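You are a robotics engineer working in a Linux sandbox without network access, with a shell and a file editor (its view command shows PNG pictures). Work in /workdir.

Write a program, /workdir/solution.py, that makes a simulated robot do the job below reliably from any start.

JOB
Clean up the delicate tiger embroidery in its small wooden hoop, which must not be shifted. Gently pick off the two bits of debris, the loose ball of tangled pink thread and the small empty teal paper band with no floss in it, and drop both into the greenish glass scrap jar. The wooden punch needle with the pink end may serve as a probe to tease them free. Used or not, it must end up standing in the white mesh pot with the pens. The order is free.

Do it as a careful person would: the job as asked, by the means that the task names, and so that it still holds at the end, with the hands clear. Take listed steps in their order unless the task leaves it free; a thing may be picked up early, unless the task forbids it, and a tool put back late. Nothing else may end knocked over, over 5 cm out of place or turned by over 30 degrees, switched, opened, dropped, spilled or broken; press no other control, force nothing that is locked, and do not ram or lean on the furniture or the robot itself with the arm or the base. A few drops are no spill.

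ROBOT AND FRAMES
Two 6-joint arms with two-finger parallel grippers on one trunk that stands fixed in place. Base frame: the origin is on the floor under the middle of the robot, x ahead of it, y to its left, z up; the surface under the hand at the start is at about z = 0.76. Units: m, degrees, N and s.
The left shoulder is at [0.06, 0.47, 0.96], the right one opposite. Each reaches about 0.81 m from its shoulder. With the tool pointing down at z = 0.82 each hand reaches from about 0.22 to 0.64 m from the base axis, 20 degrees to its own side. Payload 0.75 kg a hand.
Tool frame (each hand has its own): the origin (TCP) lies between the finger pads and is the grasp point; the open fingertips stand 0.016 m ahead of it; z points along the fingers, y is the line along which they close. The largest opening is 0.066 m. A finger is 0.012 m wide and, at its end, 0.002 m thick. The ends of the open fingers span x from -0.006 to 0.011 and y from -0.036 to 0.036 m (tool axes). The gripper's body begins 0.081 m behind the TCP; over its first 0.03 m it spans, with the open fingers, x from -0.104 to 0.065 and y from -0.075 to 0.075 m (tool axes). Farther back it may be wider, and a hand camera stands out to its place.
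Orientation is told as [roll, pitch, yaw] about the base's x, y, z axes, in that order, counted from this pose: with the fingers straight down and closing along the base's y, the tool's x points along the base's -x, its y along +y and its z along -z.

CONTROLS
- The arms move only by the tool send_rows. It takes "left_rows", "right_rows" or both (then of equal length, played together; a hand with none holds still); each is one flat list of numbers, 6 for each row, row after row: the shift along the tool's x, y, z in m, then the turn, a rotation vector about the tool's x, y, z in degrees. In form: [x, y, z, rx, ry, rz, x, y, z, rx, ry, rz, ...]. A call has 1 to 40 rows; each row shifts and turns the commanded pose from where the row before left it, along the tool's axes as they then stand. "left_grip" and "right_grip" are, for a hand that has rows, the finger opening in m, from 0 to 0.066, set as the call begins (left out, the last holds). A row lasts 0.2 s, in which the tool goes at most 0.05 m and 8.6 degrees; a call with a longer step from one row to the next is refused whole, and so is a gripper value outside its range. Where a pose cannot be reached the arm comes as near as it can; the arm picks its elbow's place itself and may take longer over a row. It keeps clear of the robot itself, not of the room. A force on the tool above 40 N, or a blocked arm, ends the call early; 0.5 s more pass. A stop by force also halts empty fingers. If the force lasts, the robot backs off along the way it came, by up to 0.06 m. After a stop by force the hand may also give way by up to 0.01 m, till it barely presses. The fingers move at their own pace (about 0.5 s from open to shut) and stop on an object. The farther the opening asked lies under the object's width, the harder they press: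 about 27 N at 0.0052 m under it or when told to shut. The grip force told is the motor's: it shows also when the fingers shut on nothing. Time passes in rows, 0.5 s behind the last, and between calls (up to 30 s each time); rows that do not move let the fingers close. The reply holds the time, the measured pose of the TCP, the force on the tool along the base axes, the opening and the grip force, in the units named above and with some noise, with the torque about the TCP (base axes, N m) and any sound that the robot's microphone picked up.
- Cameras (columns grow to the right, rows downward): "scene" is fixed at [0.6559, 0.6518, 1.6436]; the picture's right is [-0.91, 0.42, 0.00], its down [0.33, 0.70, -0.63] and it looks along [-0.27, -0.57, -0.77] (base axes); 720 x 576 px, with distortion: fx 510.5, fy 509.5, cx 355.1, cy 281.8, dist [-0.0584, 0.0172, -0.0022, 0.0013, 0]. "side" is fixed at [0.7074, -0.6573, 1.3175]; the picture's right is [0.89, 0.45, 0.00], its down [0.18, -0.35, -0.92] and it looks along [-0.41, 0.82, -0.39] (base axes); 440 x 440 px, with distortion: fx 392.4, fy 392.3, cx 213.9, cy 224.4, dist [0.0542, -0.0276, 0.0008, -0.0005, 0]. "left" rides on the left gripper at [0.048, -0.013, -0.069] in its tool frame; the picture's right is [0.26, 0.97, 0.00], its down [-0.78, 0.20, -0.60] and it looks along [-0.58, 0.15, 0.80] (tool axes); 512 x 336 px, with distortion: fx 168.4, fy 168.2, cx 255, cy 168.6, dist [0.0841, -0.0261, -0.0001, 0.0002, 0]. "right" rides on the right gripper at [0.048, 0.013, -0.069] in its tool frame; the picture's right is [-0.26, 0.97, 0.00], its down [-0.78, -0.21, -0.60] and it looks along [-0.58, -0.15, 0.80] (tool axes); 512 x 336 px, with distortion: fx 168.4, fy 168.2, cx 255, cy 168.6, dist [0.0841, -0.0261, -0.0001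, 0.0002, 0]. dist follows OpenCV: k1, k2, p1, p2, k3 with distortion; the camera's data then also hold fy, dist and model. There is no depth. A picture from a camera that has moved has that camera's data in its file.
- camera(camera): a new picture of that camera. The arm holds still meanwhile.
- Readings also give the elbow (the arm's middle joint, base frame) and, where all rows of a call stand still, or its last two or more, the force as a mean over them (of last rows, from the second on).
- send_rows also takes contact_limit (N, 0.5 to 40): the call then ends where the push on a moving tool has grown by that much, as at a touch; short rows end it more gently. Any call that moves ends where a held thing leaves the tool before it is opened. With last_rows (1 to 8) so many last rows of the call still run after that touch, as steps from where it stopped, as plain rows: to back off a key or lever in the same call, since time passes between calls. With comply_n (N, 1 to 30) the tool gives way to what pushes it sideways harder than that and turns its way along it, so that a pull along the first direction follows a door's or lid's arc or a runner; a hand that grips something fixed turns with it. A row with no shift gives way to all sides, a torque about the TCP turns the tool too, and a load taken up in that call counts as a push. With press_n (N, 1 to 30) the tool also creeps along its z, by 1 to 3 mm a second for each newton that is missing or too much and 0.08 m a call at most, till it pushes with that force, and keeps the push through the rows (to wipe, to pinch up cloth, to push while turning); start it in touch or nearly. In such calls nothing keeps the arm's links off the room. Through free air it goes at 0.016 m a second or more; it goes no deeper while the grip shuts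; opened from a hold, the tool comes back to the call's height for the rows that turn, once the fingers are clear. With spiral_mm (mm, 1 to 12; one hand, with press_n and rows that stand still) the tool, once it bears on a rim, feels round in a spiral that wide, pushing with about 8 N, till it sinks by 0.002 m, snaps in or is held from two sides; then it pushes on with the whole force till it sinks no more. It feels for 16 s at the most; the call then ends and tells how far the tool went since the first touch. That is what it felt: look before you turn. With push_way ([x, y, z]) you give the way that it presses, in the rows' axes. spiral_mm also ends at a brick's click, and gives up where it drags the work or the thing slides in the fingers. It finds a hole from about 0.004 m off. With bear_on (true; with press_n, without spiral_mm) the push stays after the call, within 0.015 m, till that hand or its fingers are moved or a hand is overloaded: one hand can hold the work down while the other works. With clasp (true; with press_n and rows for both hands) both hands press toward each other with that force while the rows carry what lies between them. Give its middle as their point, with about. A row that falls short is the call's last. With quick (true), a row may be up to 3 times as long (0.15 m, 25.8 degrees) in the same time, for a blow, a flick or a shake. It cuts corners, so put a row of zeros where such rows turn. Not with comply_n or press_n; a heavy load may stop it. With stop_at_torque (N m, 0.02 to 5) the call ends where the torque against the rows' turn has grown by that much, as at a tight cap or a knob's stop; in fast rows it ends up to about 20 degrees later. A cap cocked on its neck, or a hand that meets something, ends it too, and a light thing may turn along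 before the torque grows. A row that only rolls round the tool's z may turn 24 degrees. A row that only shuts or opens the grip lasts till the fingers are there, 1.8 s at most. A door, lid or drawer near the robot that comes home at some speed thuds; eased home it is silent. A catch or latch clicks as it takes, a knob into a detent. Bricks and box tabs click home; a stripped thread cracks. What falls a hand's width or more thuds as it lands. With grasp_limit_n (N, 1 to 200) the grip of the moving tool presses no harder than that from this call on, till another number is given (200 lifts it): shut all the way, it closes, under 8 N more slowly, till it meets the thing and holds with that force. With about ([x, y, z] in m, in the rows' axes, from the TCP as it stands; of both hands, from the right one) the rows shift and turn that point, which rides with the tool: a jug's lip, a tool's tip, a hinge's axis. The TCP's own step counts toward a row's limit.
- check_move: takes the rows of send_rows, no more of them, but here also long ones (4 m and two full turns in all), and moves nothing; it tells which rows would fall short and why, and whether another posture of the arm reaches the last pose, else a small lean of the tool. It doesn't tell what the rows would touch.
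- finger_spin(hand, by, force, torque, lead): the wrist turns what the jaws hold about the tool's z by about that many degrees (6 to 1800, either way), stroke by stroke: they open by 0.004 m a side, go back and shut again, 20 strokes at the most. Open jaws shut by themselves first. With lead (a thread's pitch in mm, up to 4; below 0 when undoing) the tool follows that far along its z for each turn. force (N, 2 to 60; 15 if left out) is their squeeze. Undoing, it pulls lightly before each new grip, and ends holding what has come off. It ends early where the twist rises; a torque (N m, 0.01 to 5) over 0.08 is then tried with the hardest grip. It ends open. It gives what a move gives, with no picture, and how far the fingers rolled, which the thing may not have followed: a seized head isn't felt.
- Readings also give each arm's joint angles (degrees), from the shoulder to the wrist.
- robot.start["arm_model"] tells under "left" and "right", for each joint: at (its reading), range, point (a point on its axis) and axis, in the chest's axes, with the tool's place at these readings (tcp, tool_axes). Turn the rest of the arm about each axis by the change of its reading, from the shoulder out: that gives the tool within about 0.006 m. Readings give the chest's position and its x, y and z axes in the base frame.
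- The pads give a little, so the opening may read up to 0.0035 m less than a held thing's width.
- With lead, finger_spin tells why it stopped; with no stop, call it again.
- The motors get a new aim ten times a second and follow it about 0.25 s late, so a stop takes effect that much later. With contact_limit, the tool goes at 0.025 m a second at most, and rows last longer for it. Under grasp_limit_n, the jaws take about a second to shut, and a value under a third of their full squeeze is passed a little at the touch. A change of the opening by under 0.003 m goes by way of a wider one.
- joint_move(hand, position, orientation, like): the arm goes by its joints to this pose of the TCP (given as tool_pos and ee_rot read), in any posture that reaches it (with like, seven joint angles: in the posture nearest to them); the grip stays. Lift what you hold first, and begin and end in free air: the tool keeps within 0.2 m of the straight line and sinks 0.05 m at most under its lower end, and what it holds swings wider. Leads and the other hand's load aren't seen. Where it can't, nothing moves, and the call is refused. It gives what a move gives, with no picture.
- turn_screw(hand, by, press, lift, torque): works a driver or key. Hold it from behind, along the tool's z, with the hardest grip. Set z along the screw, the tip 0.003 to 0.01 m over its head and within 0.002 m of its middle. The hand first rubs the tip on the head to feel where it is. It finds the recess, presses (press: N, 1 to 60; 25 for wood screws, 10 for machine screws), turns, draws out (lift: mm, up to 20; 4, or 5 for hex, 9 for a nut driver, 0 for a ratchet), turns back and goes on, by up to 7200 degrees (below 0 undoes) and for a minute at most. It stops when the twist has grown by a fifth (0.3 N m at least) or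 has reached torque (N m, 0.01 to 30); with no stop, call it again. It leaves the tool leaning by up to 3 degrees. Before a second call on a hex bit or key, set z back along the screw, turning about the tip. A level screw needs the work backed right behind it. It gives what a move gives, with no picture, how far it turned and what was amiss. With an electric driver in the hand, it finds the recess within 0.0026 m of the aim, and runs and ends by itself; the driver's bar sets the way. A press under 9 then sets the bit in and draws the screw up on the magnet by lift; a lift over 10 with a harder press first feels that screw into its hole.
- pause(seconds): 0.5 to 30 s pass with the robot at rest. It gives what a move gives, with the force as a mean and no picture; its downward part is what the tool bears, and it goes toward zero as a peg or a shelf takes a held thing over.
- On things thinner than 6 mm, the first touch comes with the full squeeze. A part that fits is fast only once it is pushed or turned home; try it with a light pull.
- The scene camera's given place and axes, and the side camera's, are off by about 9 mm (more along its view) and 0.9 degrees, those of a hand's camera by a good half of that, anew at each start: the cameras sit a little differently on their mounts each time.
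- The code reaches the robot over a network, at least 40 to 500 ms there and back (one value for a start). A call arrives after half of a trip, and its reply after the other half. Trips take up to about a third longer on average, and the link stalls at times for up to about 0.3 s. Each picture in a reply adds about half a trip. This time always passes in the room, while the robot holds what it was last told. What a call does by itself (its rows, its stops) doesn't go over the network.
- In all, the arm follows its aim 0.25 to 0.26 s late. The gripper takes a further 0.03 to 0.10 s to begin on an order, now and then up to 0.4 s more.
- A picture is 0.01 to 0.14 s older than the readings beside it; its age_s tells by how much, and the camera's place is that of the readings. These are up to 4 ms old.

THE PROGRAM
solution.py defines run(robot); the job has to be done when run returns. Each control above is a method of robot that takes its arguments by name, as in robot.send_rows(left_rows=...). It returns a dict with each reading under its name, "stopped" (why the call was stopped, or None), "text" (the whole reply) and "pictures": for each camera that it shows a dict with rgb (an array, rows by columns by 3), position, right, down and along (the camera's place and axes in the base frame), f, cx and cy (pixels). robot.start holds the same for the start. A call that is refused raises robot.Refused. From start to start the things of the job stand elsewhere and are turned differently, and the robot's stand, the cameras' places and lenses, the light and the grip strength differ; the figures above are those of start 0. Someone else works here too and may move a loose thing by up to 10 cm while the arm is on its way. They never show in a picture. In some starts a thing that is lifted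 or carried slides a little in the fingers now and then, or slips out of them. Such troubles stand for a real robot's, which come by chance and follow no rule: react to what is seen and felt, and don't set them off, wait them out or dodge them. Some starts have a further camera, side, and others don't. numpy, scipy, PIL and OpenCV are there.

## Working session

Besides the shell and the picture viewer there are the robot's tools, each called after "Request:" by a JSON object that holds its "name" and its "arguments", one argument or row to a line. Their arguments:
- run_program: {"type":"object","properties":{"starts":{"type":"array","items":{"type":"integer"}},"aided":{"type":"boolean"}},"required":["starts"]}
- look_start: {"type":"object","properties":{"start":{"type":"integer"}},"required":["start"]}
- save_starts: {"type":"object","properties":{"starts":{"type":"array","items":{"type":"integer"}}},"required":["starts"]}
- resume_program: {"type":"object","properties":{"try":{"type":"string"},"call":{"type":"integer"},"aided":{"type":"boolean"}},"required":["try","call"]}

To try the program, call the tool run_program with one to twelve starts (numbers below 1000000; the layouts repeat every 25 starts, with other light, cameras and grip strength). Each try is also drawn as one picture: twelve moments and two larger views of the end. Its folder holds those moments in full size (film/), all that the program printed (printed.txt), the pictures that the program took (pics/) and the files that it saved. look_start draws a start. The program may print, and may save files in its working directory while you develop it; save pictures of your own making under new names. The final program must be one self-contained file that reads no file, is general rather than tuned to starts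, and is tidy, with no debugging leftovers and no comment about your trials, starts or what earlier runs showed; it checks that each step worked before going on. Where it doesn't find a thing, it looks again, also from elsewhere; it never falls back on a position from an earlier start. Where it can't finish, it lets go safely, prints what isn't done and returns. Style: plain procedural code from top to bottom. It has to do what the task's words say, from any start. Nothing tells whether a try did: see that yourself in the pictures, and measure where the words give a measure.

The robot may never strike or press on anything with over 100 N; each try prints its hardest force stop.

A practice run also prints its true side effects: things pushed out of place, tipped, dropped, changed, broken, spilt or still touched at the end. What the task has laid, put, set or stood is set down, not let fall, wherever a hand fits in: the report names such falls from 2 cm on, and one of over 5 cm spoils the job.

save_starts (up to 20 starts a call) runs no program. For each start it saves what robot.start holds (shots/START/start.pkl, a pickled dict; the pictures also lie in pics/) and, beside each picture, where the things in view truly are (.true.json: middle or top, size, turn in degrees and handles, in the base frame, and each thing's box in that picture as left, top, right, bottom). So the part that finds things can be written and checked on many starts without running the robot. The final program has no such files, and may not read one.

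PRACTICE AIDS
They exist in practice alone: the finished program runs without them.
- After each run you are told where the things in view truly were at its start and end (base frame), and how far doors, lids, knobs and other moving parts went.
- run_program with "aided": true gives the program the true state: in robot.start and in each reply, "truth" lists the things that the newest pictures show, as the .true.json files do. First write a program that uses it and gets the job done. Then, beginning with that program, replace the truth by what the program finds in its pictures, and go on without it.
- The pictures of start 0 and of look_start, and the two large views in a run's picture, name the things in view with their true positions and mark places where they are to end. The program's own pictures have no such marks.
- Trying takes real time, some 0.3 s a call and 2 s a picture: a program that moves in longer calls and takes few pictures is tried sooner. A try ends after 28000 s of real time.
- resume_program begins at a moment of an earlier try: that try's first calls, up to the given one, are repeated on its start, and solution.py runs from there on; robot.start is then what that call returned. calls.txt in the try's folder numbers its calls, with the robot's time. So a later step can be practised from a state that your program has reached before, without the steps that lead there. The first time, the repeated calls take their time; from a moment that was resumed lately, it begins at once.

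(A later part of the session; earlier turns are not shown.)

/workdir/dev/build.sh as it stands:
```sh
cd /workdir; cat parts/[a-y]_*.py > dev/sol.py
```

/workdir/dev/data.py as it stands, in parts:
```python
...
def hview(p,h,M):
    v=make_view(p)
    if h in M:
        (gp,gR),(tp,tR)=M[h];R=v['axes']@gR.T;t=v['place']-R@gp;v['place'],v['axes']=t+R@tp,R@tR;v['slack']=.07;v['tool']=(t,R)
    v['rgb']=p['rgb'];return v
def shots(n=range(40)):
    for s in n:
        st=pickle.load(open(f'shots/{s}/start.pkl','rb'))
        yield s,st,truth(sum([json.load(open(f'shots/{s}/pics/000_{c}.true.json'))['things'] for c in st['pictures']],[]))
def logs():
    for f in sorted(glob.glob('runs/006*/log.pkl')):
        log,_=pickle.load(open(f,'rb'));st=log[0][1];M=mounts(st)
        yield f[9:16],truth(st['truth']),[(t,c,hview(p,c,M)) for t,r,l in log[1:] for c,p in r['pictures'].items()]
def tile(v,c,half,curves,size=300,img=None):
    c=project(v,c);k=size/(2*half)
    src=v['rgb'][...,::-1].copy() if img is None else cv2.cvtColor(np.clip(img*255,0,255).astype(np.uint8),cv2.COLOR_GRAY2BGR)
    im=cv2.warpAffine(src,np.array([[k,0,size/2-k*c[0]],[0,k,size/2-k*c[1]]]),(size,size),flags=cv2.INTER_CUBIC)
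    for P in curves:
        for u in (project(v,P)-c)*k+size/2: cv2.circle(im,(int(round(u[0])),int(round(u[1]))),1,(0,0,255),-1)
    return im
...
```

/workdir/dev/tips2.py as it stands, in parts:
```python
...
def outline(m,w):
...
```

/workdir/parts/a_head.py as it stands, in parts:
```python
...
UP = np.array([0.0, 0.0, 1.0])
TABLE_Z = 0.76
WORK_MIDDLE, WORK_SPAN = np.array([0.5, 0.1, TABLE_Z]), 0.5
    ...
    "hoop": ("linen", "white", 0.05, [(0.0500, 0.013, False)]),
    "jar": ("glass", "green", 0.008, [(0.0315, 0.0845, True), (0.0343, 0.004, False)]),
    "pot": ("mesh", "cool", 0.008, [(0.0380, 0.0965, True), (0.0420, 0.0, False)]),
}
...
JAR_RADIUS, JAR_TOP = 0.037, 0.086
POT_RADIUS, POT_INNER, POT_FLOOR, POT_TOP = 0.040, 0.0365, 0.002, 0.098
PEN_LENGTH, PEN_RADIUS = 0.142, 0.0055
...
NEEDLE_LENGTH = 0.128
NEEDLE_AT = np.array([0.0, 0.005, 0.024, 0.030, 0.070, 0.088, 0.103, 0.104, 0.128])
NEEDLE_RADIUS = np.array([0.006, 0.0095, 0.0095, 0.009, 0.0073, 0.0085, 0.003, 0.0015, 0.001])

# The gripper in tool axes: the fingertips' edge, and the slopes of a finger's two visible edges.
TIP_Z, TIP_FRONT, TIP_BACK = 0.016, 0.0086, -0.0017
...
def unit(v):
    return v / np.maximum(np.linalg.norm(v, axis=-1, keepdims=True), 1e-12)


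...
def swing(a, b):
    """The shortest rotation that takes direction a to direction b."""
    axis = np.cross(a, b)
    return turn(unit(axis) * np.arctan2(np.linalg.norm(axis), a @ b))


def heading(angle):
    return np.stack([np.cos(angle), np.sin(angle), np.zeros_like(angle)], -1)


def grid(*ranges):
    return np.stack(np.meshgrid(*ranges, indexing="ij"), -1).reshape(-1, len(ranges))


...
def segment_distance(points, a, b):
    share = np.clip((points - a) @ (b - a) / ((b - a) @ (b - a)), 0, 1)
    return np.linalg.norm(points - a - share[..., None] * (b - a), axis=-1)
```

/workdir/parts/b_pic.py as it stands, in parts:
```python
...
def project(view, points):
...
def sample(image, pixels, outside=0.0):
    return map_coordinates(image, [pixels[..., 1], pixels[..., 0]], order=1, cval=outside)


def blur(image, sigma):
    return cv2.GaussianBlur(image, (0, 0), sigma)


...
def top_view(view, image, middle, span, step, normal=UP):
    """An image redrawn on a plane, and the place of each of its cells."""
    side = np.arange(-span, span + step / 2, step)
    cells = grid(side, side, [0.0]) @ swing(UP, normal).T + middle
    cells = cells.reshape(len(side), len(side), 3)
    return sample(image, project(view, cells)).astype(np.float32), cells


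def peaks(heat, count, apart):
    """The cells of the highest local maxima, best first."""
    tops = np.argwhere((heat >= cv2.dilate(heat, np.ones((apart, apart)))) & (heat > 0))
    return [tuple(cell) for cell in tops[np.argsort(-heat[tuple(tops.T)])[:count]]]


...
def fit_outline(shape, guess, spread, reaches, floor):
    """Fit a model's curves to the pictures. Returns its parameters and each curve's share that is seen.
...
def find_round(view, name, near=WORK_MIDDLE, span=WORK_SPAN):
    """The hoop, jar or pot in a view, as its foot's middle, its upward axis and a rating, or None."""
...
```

View /workdir/out/a.png

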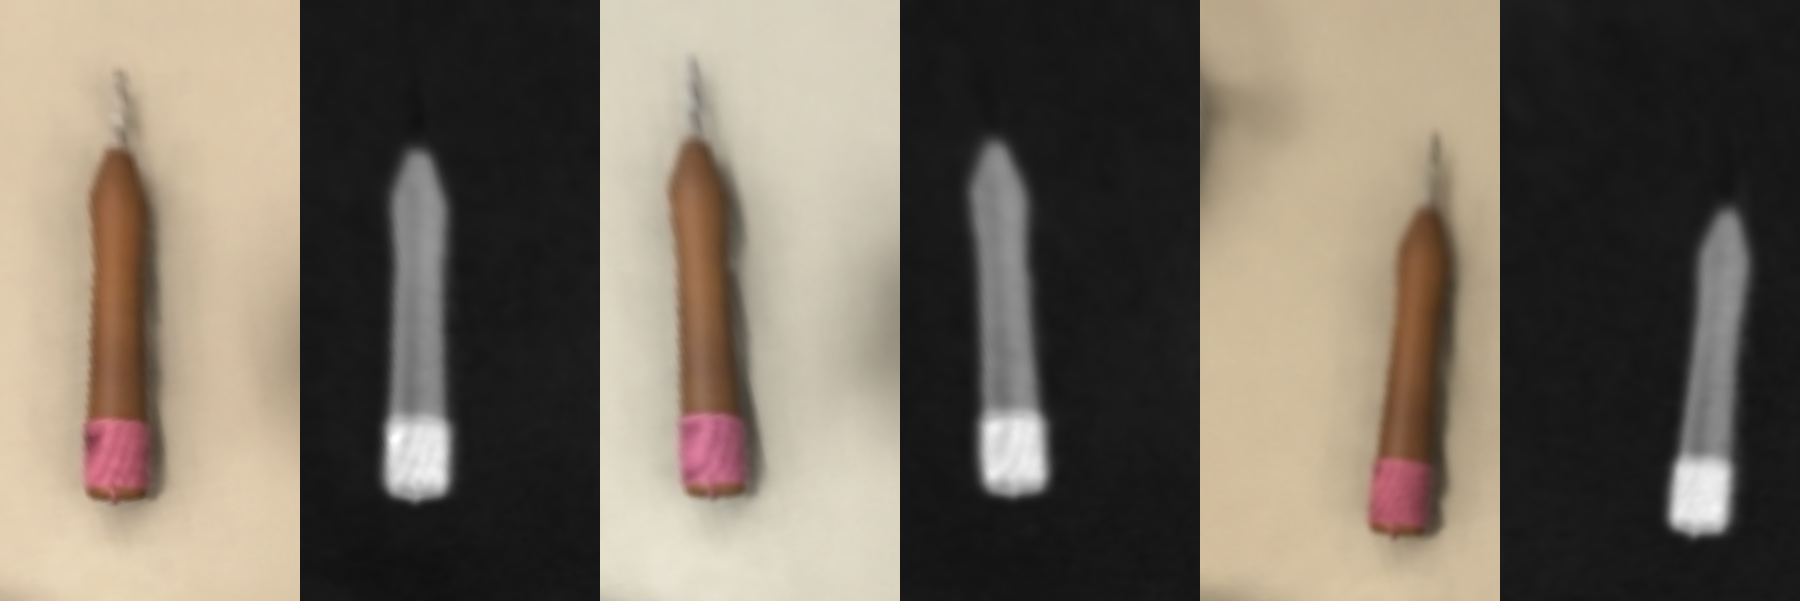

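```bash
cd /workdir; python3 - <<'E'
a=open('parts/a_head.py').read()
a=a.replace("[(0.0315, 0.0845, True), (0.0343, 0.004, False)]","[(0.0317, 0.0845, True), (0.0353, 0.006, False)]")
a=a.replace("[(0.0380, 0.0965, True), (0.0420, 0.0, False)]","[(0.0390, 0.0960, True), (0.0417, 0.008, False)]")
a=a.replace("0.040, 0.0365, 0.002, 0.098","0.040, 0.037, 0.002, 0.098")
i=a.index('NEEDLE_AT');j=a.index('# The gripper in')
a=a[:i]+'''NEEDLE_AT = np.array([0.0, 0.003, 0.023, 0.024, 0.050, 0.073, 0.088, 0.104, 0.105, 0.128])
NEEDLE_RADIUS = np.array([0.007, 0.0095, 0.0095, 0.0085, 0.008, 0.0072, 0.0085, 0.003, 0.0015, 0.001])

# Debris: colour, height of its middle, least and most area in a picture, width that the fingers open for.
DEBRIS = {
    "thread tangle": ("pink", 0.009, (2.7e-4, 9e-4), 0.042),
    "paper band": ("teal", 0.004, (1.2e-4, 9e-4), 0.046),
}

'''+a[j:]
open('parts/a_head.py','w').write(a)
E
cat > parts/c_find.py <<'E'
def find_debris(view, name, near, span, normal=UP):
    """Blobs of this debris's colour and size on the plane through near, largest first."""
    colour, height, (least, most), _ = DEBRIS[name]
    step = max(0.0005, span / 250)
    redrawn, cells = top_view(view, view[colour], near + height * normal, span, step, normal)
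    mask = (blur(redrawn, 0.0015 / step) > 0.45).astype(np.uint8)
    blobs = []
    for contour in cv2.findContours(mask, cv2.RETR_EXTERNAL, cv2.CHAIN_APPROX_SIMPLE)[0]:
        area = cv2.contourArea(contour) * step ** 2
        corners = cv2.boxPoints(cv2.minAreaRect(contour))[:, ::-1] @ np.stack(
            [cells[1, 0] - cells[0, 0], cells[0, 1] - cells[0, 0]]) + cells[0, 0]
        short, long = sorted((corners[1] - corners[0], corners[2] - corners[1]), key=np.linalg.norm)
        if least < area < most and np.linalg.norm(long) < 0.042:
            blobs.append({"foot": corners.mean(0) - height * normal, "way": unit(long), "area": area,
                          "size": np.linalg.norm([long, short], axis=1)})
    return sorted(blobs, key=lambda blob: -blob["area"])


def needle_match(view, ends, ways):
    """How well each pose (pink end, direction to the tip) matches a wooden handle in the view."""
    def seen(colour, at, aside=0.0):
        points = ends[:, None] + np.asarray(at)[:, None] * ways[:, None] + aside * across[:, None]
        return sample(view[colour], project(view, points))

    across, at = unit(np.cross(ways, ends - view["place"])), np.linspace(0.03, 0.095, 7)
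    body = (seen("brown", at, 0.003) + seen("brown", at, -0.003)) / 2
    flanks = (seen("brown", at, 0.014) + seen("brown", at, -0.014)) / 2
    return (body - flanks).mean(1) - 0.2 * seen("brown", [0.112])[:, 0] + 0.2 * seen("pink", [0.008, 0.019]).mean(1)


def fit_needle(views, end, way, spread):
    """Refine the needle's pose on its outline. The rating is the share of the outline seen in each view."""
    first = unit(np.cross(way, UP if abs(way[2]) < 0.9 else [1.0, 0.0, 0.0]))
    at = np.r_[np.linspace(0.006, 0.020, 6), np.linspace(0.028, 0.085, 16), np.linspace(0.091, 0.101, 6)]
    radius = np.interp(at, NEEDLE_AT, NEEDLE_RADIUS)
    slope = (np.interp(at + 1e-4, NEEDLE_AT, NEEDLE_RADIUS) - radius) / 1e-4
    arc = np.linspace(-0.8, 0.8, 7)[:, None]

    def pose(values):
        return end + values[:3], unit(way + values[3] * first + values[4] * np.cross(way, first))

    def shape(values):
        start, along = pose(values)
        curves = []
        for view in views:
            across = unit(np.cross(along, start - view["place"]))
            facing = np.cross(along, across)
            points = [start + at[:, None] * along + side * radius[:, None] * across for side in (1, -1)]
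            tangents = [-side * along - slope[:, None] * across for side in (1, -1)]
            for place, size in ((0.0232, 0.009), (0.104, 0.002)):
                points.append(start + place * along + size * (np.cos(arc) * facing + np.sin(arc) * across))
                tangents.append(np.cos(arc) * across - np.sin(arc) * facing)
            curves.append((view, view["green"], 0, np.concatenate(points), np.concatenate(tangents)))
        return curves

    values, seen = fit_outline(shape, np.zeros(5), spread, (4, 3, 2), 0.015)
    start, along = pose(values)
    return {"end": start, "way": along, "rating": seen}


def find_lying_needle(view, near=WORK_MIDDLE, span=WORK_SPAN):
    """The needle lying on the table, or None."""
    redrawn, cells = top_view(view, view["pink"], np.r_[near[:2], TABLE_Z + 0.0095], span, 0.002)
    heat = blur(redrawn, 2.5)
    spots = [cells[cell] for cell in peaks(heat * (heat > 0.3), 30, 7)]
    if not spots:
        return None
    ways = np.tile(heading(np.radians(np.arange(0, 360, 3.0))), (len(spots), 1))
    ends = np.repeat(spots, 120, axis=0) - 0.013 * ways
    match = needle_match(view, ends, ways)
    if match.max() < 0.6:
        return None
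    needle = fit_needle([view], ends[match.argmax()], ways[match.argmax()],
                        np.r_[0.02, 0.02, 0.2 * view["slack"], 0.2, view["slack"]])
    needle["match"] = match.max()
    return needle if needle["rating"][0] > 0.5 else None


def seen_from_pot(view, pot):
    """The same view in the pot's own frame: origin under its middle, z truly up."""
    level = swing(pot["up"], UP)
    return dict(view, place=level @ (view["place"] - pot["foot"]), axes=level @ view["axes"])


def find_pens(views):
    """The pens that lean in the pot, each as its two ends in the pot's frame."""
    angles = np.radians(grid(np.arange(0, 360, 4.0), np.arange(0, 360, 4.0)))
    feet = (POT_INNER - PEN_RADIUS) * heading(angles[:, 0]) + 0.006 * UP
    ways = unit((POT_INNER - PEN_RADIUS) * heading(angles[:, 1]) + POT_TOP * UP - feet)
    points = feet[:, None] + np.linspace(0.01, 0.12, 14)[:, None] * ways[:, None]
    match = 0
    for view in views:
        across = unit(np.cross(ways, feet - view["place"]))[:, None]
        left, inner_left, inner_right, right = (sample(view["light"], project(view, points + aside * across))
                                                for aside in (-0.009, -0.002, 0.002, 0.009))
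        match = match + np.clip((left + right - inner_left - inner_right) / 2, -0.1, 0.35).mean(1) / len(views)
    pens = []
    while len(pens) < 2 and match.max() > 0.1:
        best = match.argmax()
        pens.append((feet[best], feet[best] + PEN_LENGTH * ways[best]))
        match[(segment_distance(points, *pens[-1]) < 0.012).mean(1) > 0.4] = 0
    return pens


E
cat > dev/t4.py <<'E'
from data import *
t0=time.time()
L=list(logs());ims=[]
for s,T,V in L:
    print(s,end=' ')
    for t,c,v in V:
        if t=='hoop':
            r=find_round(v,'hoop',T['hoop'],.08)
            for n in DEBRIS:
                DEBRIS[n]=DEBRIS[n][:2]+((5e-5,9e-4),0)
                for b in find_debris(v,n,r['foot']+.012*r['up'],.055,r['up']): print(n[0],((b['foot']-r['foot'])[:2]*1e3).round(1),int(b['area']*1e6),end=' ')
            print('|',end='')
    print()
    for t,c,v in V:
        if t=='needle':
            r=find_lying_needle(v)
            print('   ',c,r and (((r['end']-T['needle']-[.064,0,0])*1e3).round(1),np.degrees(r['way'][1:]).round(1),r['rating'].round(2),r['match'].round(2)),end='')
    print()
    PV=[];
    for t,c,v in V:
        if t=='pot' or c=='scene':
            r=find_round(v,'pot',T['pot'],.08);PV.append(seen_from_pot(v,r));print(c[0],np.degrees(r['up'][:2]).round(1),(r['foot'][2]*1e3).round(),r['rating'].round(2),end='')
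    print()
    for sub in (PV[:1],[PV[2],PV[3]]):
        pens=find_pens(sub);print('    pens',[(np.array(p)[:,:2]*1e3).round().ravel().tolist() for p in sorted(pens,key=lambda p:p[1][1])])
R=[]
for s,st,T in shots():
    r=find_lying_needle(hview(st['pictures']['scene'],'scene',{}))
    R.append([s,-1,0,0] if r is None else [s,np.linalg.norm(r['end']-T['needle']-[.064,0,0]),r['rating'][0],r['match']])
R=np.array(R);print(R[R[:,1]<0,0],R[:,1].max(),np.sort(R[:,2])[:6],np.sort(R[:,3])[:6],time.time()-t0)
E
sh dev/build.sh; python3 dev/t4.py
```

```text
start10 t [-6.4 19.3] 301 t [-28.1  10.3] 76 p [-13.8 -21.5] 308 |t [-5.9 19. ] 327 t [-29.1   9.4] 81 p [-13.6 -21.8] 325 |t [-6.  19.6] 359 t [-29.7   9.1] 80 p [-13.4 -21.8] 330 |
    left (array([ -8. , -20.9, -22.4]), array([3.4, 8.8]), array([0.99]), np.float32(1.2))    left (array([ -8.9, -16.1, -18.6]), array([2.4, 6.1]), array([1.]), np.float32(1.2))    scene (array([-60.5, -16.4, -72.1]), array([2.5, 2.2]), array([0.97]), np.float32(1.16))    side (array([-52.3,  51. , -54.1]), array([-6.9,  6.6]), array([0.96]), np.float32(1.18))
r [ 1.7 -1.7] 765.0 0.82r [ 1.3 -2.4] 769.0 0.77r [ 1.8 -2.8] 771.0 0.72s [0.9 0.5] 771.0 0.65l [0.4 2.7] 772.0 0.9
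    pens [[1.0, 31.0, -25.0, -41.0], [3.0, 31.0, -0.0, 32.0]]
    pens [[12.0, 29.0, -13.0, -47.0], [-24.0, 20.0, -7.0, -47.0]]
start13 t [-7.2 19. ] 286 t [-29.1   8.9] 78 p [-12.5 -21.7] 307 |t [-7.2 18.4] 333 t [-30.2   7.9] 81 p [-12.2 -22.1] 328 |t [-6.7 19.6] 366 t [-30.7   7.1] 79 p [-12.  -22.2] 335 |
    left (array([ -9.3, -22.4, -23.8]), array([ 0.6, 10.4]), array([0.97]), np.float32(1.19))    left (array([-10.1, -15.9, -15.8]), array([-1.3,  6. ]), array([0.94]), np.float32(1.2))    scene (array([ -63.6,   25.2, -104.5]), array([-4. , 11.6]), array([0.94]), np.float32(1.15))    side (array([ -20.1, -124.8,  -63.6]), array([11.7,  4.8]), array([0.96]), np.float32(1.12))
r [-0.2 -1.5] 763.0 0.8r [-0.1 -1.3] 762.0 0.72r [-0.2 -1.1] 762.0 0.68s [0.4 0.1] 756.0 0.79l [1.7 3. ] 772.0 0.85
    pens [[5.0, 31.0, -31.0, -37.0], [5.0, 31.0, -1.0, 32.0]]
    pens [[-25.0, 19.0, 1.0, -48.0], [-31.0, 4.0, 14.0, 42.0]]
start17 t [-5.4 18.1] 288 t [-27.   10.4] 78 p [-14.5 -21.6] 291 |t [-4.8 18.3] 320 t [-27.7  10.3] 82 p [-14.7 -21.7] 320 |t [-2.2 18.8] 341 t [-27.9  10. ] 77 p [-14.7 -21.9] 324 |
    left (array([  7.1,  10.7, -35.3]), array([6.7, 7.2]), array([0.96]), np.float32(1.15))    left (array([  1.3,   5.4, -34.5]), array([7.5, 7.1]), array([1.]), np.float32(1.14))    scene (array([ -8.8,  39.7, -48. ]), array([-1.4,  0.2]), array([0.91]), np.float32(1.2))    side (array([ 18.8, -68.4, -51.6]), array([ 1.6, -0.2]), array([0.96]), np.float32(1.15))
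r [-1.3  1. ] 760.0 0.87r [-0.5  1.3] 755.0 0.81r [-0.7  1.7] 754.0 0.72s [-0.  -0.6] 748.0 0.87l [-2.3 -3.2] 748.0 0.87
    pens [[1.0, 31.0, -25.0, -41.0], [3.0, 31.0, -0.0, 32.0]]
    pens [[-16.0, 27.0, 0.0, -49.0], [-19.0, -25.0, 7.0, 48.0]]
start19 t [-7.5 18.2] 315 t [-28.9   8.1] 83 p [-11.7 -22.4] 313 |t [-7.1 18.4] 333 t [-29.8   7.5] 82 p [-11.4 -22.7] 329 |t [-6.5 19.1] 367 t [-30.3   7. ] 81 p [-11.2 -22.9] 337 |
    left (array([ -9.5,   0.5, -31.5]), array([-0.3, 11.9]), array([0.97]), np.float32(1.2))    left (array([ -8.7,   0.7, -20.6]), array([-2.,  6.]), array([0.97]), np.float32(1.2))    scene None    side (array([-31.4,  82.7, -46.9]), array([-18.6,   8.5]), array([1.]), np.float32(1.11))
r [ 0.1 -0.5] 762.0 0.81r [-0.6 -1.4] 765.0 0.77r [ 0.3 -3.1] 767.0 0.65s [-4.  -0.8] 758.0 0.32l [ 2.5 -0.4] 760.0 0.92
    pens [[5.0, 31.0, -29.0, -39.0], [5.0, 31.0, -8.0, 31.0]]
    pens [[-27.0, 17.0, -1.0, -47.0], [-19.0, 25.0, 36.0, -33.0]]
start3/ t [-6.3 18.9] 296 t [-28.  10.] 79 p [-14. -22.] 310 |t [-5.5 18.3] 323 t [-28.6  10. ] 83 p [-14.  -21.9] 329 |t [-6.4 18.8] 335 t [-29.4   9.5] 80 p [-13.9 -22.2] 332 |
    left (array([  0.2,  -3.5, -31.5]), array([4.3, 9.5]), array([1.]), np.float32(1.15))    left (array([ -3.1,  -2.9, -24.4]), array([3.5, 5.5]), array([0.97]), np.float32(1.18))    scene None    side (array([-43.1, 113.2, -53.9]), array([-12.8,   5.8]), array([0.94]), np.float32(1.16))
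r [-0.6  0.2] 759.0 0.84r [-0.   0.9] 756.0 0.76r [-0.4  1.2] 756.0 0.71s [0.5 0.1] 754.0 0.64l [-0.9 -0.3] 759.0 0.88
    pens [[1.0, 31.0, -25.0, -41.0], [5.0, 31.0, -1.0, 32.0]]
    pens [[12.0, 29.0, -16.0, -46.0], [-29.0, 13.0, 20.0, 39.0]]
start4/ t [-6.7 18.5] 293 t [-28.1   8.8] 72 p [-12.5 -22.3] 292 |t [-7.6 18.5] 299 t [-29.2   8.5] 78 p [-12.8 -22.5] 321 |t [-6.5 18.9] 324 t [-29.9   8. ] 79 p [-12.7 -22.8] 332 |
    left (array([  1.2,  -3.4, -35.7]), array([1.8, 9.4]), array([0.99]), np.float32(1.18))    left (array([ -1.8,  -3.1, -26.8]), array([0.6, 5. ]), array([0.97]), np.float32(1.16))    scene (array([-18.3,  42. , -65.9]), array([-10. ,  13.3]), array([0.96]), np.float32(1.2))    side (array([ -31.5, -131.9,  -80.6]), array([13.5,  6.4]), array([0.99]), np.float32(1.12))
r [-5.5  1.1] 761.0 0.82r [-5.   2.2] 749.0 0.78r [-4.4  1.6] 744.0 0.74s [0.8 0.1] 750.0 0.79l [-0.1 -1.5] 755.0 0.89
    pens [[-1.0, 31.0, -22.0, -43.0], [5.0, 31.0, -8.0, 31.0]]
    pens [[-19.0, 25.0, -4.0, -48.0], [-27.0, 17.0, 14.0, 38.0]]
[ 3.  5. 19. 32.] 0.1858523361443351 [0.     0.     0.     0.     0.8143 0.9   ] [0.     0.     0.     0.     1.0919 1.1382] 29.172070741653442
```

```bash
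cd /workdir && ls && ls parts dev runs && cat parts/a_head.py parts/b_pic.py
```

```text
dev
out
parts
pics
runs
shots
solution.py
start0
dev:
build.sh
cal.py
collect1.py
crop.py
data.py
fr.py
geo.py
hoop1.py
ov.py
sol.py
t1.py
t2.py
t3.py
t4.py
tips.py
tips2.py
zoom.py

parts:
a_head.py
b_pic.py
c_find.py

runs:
003_start0
004_start0
005_start1
005_start2
006_start10
006_start13
006_start17
006_start19
006_start3
006_start4
"""Pick two bits of debris off an embroidery into the scrap jar; stand the punch needle in the pen pot.

The arms' readings are some degrees and millimetres off, so every fine step is guided by pictures:
each hand camera is calibrated on its own fingertips, and the things are measured by their outlines.
Lengths are in metres and joint angles in degrees.
"""
import cv2
import numpy as np
from scipy.ndimage import gaussian_filter1d, map_coordinates
from scipy.optimize import least_squares
from scipy.spatial.transform import Rotation

HANDS = ("left", "right")
UP = np.array([0.0, 0.0, 1.0])
TABLE_Z = 0.76
WORK_MIDDLE, WORK_SPAN = np.array([0.5, 0.1, TABLE_Z]), 0.5

# Round things: image to search in, image to measure in, least contrast, rings as (radius, height, is a line).
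# A ring that is no line is an edge at which the image falls outward.
ROUND = {
    "hoop": ("linen", "white", 0.05, [(0.0500, 0.013, False)]),
    "jar": ("glass", "green", 0.008, [(0.0317, 0.0845, True), (0.0353, 0.006, False)]),
    "pot": ("mesh", "cool", 0.008, [(0.0390, 0.0960, True), (0.0417, 0.008, False)]),
}
HOOP_INNER, HOOP_TOP = 0.050, 0.013
JAR_RADIUS, JAR_TOP = 0.037, 0.086
POT_RADIUS, POT_INNER, POT_FLOOR, POT_TOP = 0.040, 0.037, 0.002, 0.098
PEN_LENGTH, PEN_RADIUS = 0.142, 0.0055

# The punch needle: radius by distance from its pink end.
NEEDLE_LENGTH = 0.128
NEEDLE_AT = np.array([0.0, 0.003, 0.023, 0.024, 0.050, 0.073, 0.088, 0.104, 0.105, 0.128])
NEEDLE_RADIUS = np.array([0.007, 0.0095, 0.0095, 0.0085, 0.008, 0.0072, 0.0085, 0.003, 0.0015, 0.001])

# Debris: colour, height of its middle, least and most area in a picture, width that the fingers open for.
DEBRIS = {
    "thread tangle": ("pink", 0.009, (2.7e-4, 9e-4), 0.042),
    "paper band": ("teal", 0.004, (1.2e-4, 9e-4), 0.046),
}

# The gripper in tool axes: the fingertips' edge, and the slopes of a finger's two visible edges.
TIP_Z, TIP_FRONT, TIP_BACK = 0.016, 0.0086, -0.0017
FRONT_EDGE, BACK_EDGE = np.array([0.195, 0.446, -1.0]), np.array([-0.328, 0.080, -1.0])
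OPEN = 0.066


# ---------------------------------------------------------------- geometry

def unit(v):
    return v / np.maximum(np.linalg.norm(v, axis=-1, keepdims=True), 1e-12)


def turn(vector):
    return Rotation.from_rotvec(vector).as_matrix()


def swing(a, b):
    """The shortest rotation that takes direction a to direction b."""
    axis = np.cross(a, b)
    return turn(unit(axis) * np.arctan2(np.linalg.norm(axis), a @ b))


def heading(angle):
    return np.stack([np.cos(angle), np.sin(angle), np.zeros_like(angle)], -1)


def grid(*ranges):
    return np.stack(np.meshgrid(*ranges, indexing="ij"), -1).reshape(-1, len(ranges))


def ramp(value, low, high):
    return np.clip((value - low) / (high - low), 0, 1)


def flat_distance(a, b):
    return np.linalg.norm((a - b)[..., :2], axis=-1)


def segment_distance(points, a, b):
    share = np.clip((points - a) @ (b - a) / ((b - a) @ (b - a)), 0, 1)
    return np.linalg.norm(points - a - share[..., None] * (b - a), axis=-1)


# ---------------------------------------------------------------- pictures

def project(view, points):
    local = (points - view["place"]) @ view["axes"]
    depth = np.maximum(local[..., 2], 1e-3)
    x, y = local[..., 0] / depth, local[..., 1] / depth
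    k1, k2, p1, p2, k3 = view["dist"]
    r2 = np.minimum(x * x + y * y, 3.2)
    gain = 1 + r2 * (k1 + r2 * (k2 + r2 * k3))
    x, y = np.clip(x, -5, 5), np.clip(y, -5, 5)
    bent = np.stack([x * gain + 2 * p1 * x * y + p2 * (r2 + 2 * x * x),
                     y * gain + 2 * p2 * x * y + p1 * (r2 + 2 * y * y)], -1)
    return bent * view["focal"] + view["centre"]


def sample(image, pixels, outside=0.0):
    return map_coordinates(image, [pixels[..., 1], pixels[..., 0]], order=1, cval=outside)


def blur(image, sigma):
    return cv2.GaussianBlur(image, (0, 0), sigma)


def make_view(picture):
    """A camera's geometry, and its picture as feature images balanced on the table's colour."""
    axes = np.column_stack([picture["right"], picture["down"], picture["along"]])
    view = {"place": np.array(picture["position"], float), "axes": Rotation.from_matrix(axes).as_matrix(),
            "focal": np.array([picture["f"], picture.get("fy", picture["f"])]),
            "centre": np.array([picture["cx"], picture["cy"]]), "dist": picture.get("dist", np.zeros(5)),
            "slack": 0.015}
    rgb = blur(picture["rgb"].astype(np.float32), 0.6) + 10
    table = project(view, grid(np.arange(0.26, 0.72, 0.01), np.arange(-0.25, 0.7, 0.01), [TABLE_Z]))
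    colours = np.stack([sample(rgb[..., c], table) for c in range(3)], -1)
    colours = colours[colours[:, 1] > 0]
    if len(colours) < 100:
        colours = rgb[::4, ::4].reshape(-1, 3)
    plain = np.median(colours[colours[:, 1] >= 0.7 * np.percentile(colours[:, 1], 90)], axis=0)
    r, g, b = np.log(rgb / plain).transpose(2, 0, 1)
    dark = (g < -1.1).astype(np.uint8)
    view.update(
        light=rgb[..., 1] / plain[1], white=rgb[..., 2] / plain[2], green=g - r, cool=b - r,
        linen=ramp(b, -1.0, 0.0),
        glass=ramp(g - r, 0.02, 0.12) * ramp(g - r, 0.5, 0.35) * ramp(g - b, -0.04, 0.0) * ramp(g, -1.6, -1.2),
        mesh=ramp(b - r, -0.02, 0.12) * ramp(g, -1.4, -0.8),
        teal=ramp(g - r, 0.2, 0.4) * ramp(b - g, -0.15, -0.05) * ramp(b - g, 0.45, 0.3),
        pink=ramp(r - g, 0.12, 0.3) * ramp(b - g, 0.0, 0.12),
        brown=ramp(r - g, 0.08, 0.22) * ramp(b - g, -0.02, -0.12),
        hidden=cv2.dilate(cv2.morphologyEx(dark, cv2.MORPH_OPEN, np.ones((5, 5))), np.ones((5, 5))).astype(np.float32))
    return view


def top_view(view, image, middle, span, step, normal=UP):
    """An image redrawn on a plane, and the place of each of its cells."""
    side = np.arange(-span, span + step / 2, step)
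    cells = grid(side, side, [0.0]) @ swing(UP, normal).T + middle
    cells = cells.reshape(len(side), len(side), 3)
    return sample(image, project(view, cells)).astype(np.float32), cells


def peaks(heat, count, apart):
    """The cells of the highest local maxima, best first."""
    tops = np.argwhere((heat >= cv2.dilate(heat, np.ones((apart, apart)))) & (heat > 0))
    return [tuple(cell) for cell in tops[np.argsort(-heat[tuple(tops.T)])[:count]]]


def trace(image, pixels, normals, reach, ridge):
    """Shift along each normal to the strongest rising edge (or ridge that wide), and its strength."""
    steps = np.arange(-reach - 6, reach + 6.1, 0.25)
    lines = pixels[:, None] + steps[None, :, None] * normals[:, None]
    profile = sample(image, lines, np.nan)
    if ridge:
        response = 2 * (gaussian_filter1d(profile, 2 * ridge, truncate=3) - gaussian_filter1d(profile, 4 * ridge, truncate=3))
    else:
        response = 4 * gaussian_filter1d(profile, 2.0, order=1)
    response, steps = np.nan_to_num(response[:, 24:-24]), steps[24:-24]
    best, each = np.clip(response.argmax(1), 1, len(steps) - 2), np.arange(len(pixels))
    before, top, after = (response[each, best + k] for k in (-1, 0, 1))
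    shift = steps[best] + 0.25 * np.clip(0.5 * (before - after) / np.minimum(before - 2 * top + after, -1e-9), -1, 1)
    return shift, np.where((top >= before) & (top >= after), top, 0)


def fit_outline(shape, guess, spread, reaches, floor):
    """Fit a model's curves to the pictures. Returns its parameters and each curve's share that is seen.

    shape(parameters) lists the curves as (view, image, ridge width or 0, points, tangents).
    """
    found = guess
    for reach in reaches:
        marks = []
        for view, image, ridge, points, tangents in shape(found):
            pixels = project(view, points)
            normals = unit(project(view, points + 1e-4 * tangents) - pixels) @ np.array([[0, 1], [-1, 0]])
            shift, strength = trace(image, pixels, normals, reach, ridge)
            marks.append((pixels + shift[:, None] * normals, normals, strength > floor))

        def gaps(values):
            return [((project(curve[0], curve[3]) - mark) * normals).sum(1) * strong
                    for curve, (mark, normals, strong) in zip(shape(values), marks)]

        found = least_squares(lambda values: np.concatenate(gaps(values) + [0.5 * (values - guess) / spread]),
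                              found, loss="cauchy", f_scale=max(0.4, reach / 5), x_scale=spread, max_nfev=15).x
    return found, np.array([np.mean(mark[2] & (abs(gap) < 0.7)) for mark, gap in zip(marks, gaps(found))])


# ---------------------------------------------------------------- finding things

def finger_outline(opening):
    points, tangents = [], []
    for side in (-1, 1):
        mirror = np.array([1, side, 1])
        front, back = (np.array([x, opening / 2, TIP_Z]) * mirror for x in (TIP_FRONT, TIP_BACK))
        for start, way, low, high, sense in ((front, FRONT_EDGE * mirror, 0.003, 0.022, -side),
                                             (front, back - front, 0.2, 0.8, side),
                                             (back, BACK_EDGE * mirror, 0.004, 0.028, side)):
            points.append(start + np.linspace(low, high, 12)[:, None] * way)
            tangents.append(np.tile(unit(way) * sense, (12, 1)))
    return np.concatenate(points), np.concatenate(tangents)


def find_mount(view, opening):
    """A hand camera's true place and axes in the tool frame, from its picture of the fingers, or None."""
    points, tangents = finger_outline(opening)
    pixels = project(view, points)
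    normals = unit(project(view, points + 1e-4 * tangents) - pixels) @ np.array([[0, 1], [-1, 0]])
    shifts = grid(np.arange(-0.013, 0.0131, 0.001), np.arange(-0.012, 0.0121, 0.001), np.arange(-0.02, 0.0201, 0.002))
    tried, light = project(view, points[::2] - shifts[:, None]), blur(view["light"], 1.2)
    contrast = (sample(light, tried + 2 * normals[::2]) - sample(light, tried - 2 * normals[::2])).mean(1)

    def mounted(values):
        return dict(view, place=view["place"] + values[:3], axes=turn(values[3:]) @ view["axes"])

    values, seen = fit_outline(
        lambda values: [(mounted(values), view["light"], 0, points[part], tangents[part])
                        for part in np.arange(72).reshape(6, 12)],
        np.r_[shifts[contrast.argmax()], 0, 0, 0], np.full(6, 0.008), (4, 2, 2), 0.04)
    return (mounted(values)["place"], mounted(values)["axes"]) if seen.min() > 0.5 and seen.mean() > 0.8 else None


def ring(values, radius, height):
    """Points and tangents of a ring on a thing whose foot and tilt are given by five values."""
    outward = heading(np.linspace(0, 2 * np.pi, 90, endpoint=False))
    tilt = turn(np.r_[values[3:], 0])
    return values[:3] + (radius * outward + height * UP) @ tilt.T, np.cross(UP, outward) @ tilt.T


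def find_round(view, name, near=WORK_MIDDLE, span=WORK_SPAN):
    """The hoop, jar or pot in a view, as its foot's middle, its upward axis and a rating, or None."""
    search, feature, floor, rings = ROUND[name]
    image, slack, step, border = view[feature], view["slack"], 0.002, 32
    cell_radius = np.linalg.norm(grid(*[np.arange(-border, border + 1) * step] * 2), axis=1)

    def band(radius):
        weights = np.exp(-0.5 * ((cell_radius - radius) / 0.0013) ** 2).astype(np.float32)
        return weights.reshape(2 * border + 1, -1) / weights.sum()

    candidates = []
    for lift in np.arange(-2, 3) * 0.01 if slack > 0.03 else [0.0]:
        heat = 0
        for index, (radius, height, line) in enumerate(rings):
            middle = np.r_[near[:2], TABLE_Z + height + lift]
            redrawn, cells = top_view(view, view[search], middle, span + border * step, step)
            inner, on, outer = (cv2.filter2D(redrawn, -1, band(radius + shift))[border:-border, border:-border]
                                for shift in ((-0.005, 0, 0.005) if line else (-0.003, 0, 0.0025)))
            match = on - 0.3 * inner - 0.7 * outer if line else inner - outer
            heat = heat + (cv2.dilate(match, np.ones((1 + 2 * round(slack * 50),) * 2)) if index else match)
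        candidates += [(heat[cell], cells[border:, border:][cell] - height * UP) for cell in peaks(heat, 3, 9)]

    best, falling = None, -image
    for _, foot in sorted(candidates, key=lambda candidate: -candidate[0])[:4]:
        width = np.clip(0.003 * view["focal"][0] / np.linalg.norm(foot + rings[0][1] * UP - view["place"]), 1.8, 3.5)
        values, seen = fit_outline(
            lambda values: [(view, image if line else falling, width * line, *ring(values, radius, height))
                            for radius, height, line in rings],
            np.r_[foot, 0, 0], np.r_[0.02, 0.02, 0.3 * slack, slack, slack], (5, 3, 2), floor)
        rating = seen.prod() ** (1 / len(rings))
        if best is None or rating > best["rating"]:
            best = {"foot": values[:3], "up": turn(np.r_[values[3:], 0])[:, 2], "rating": rating, "seen": seen}
    return best
```

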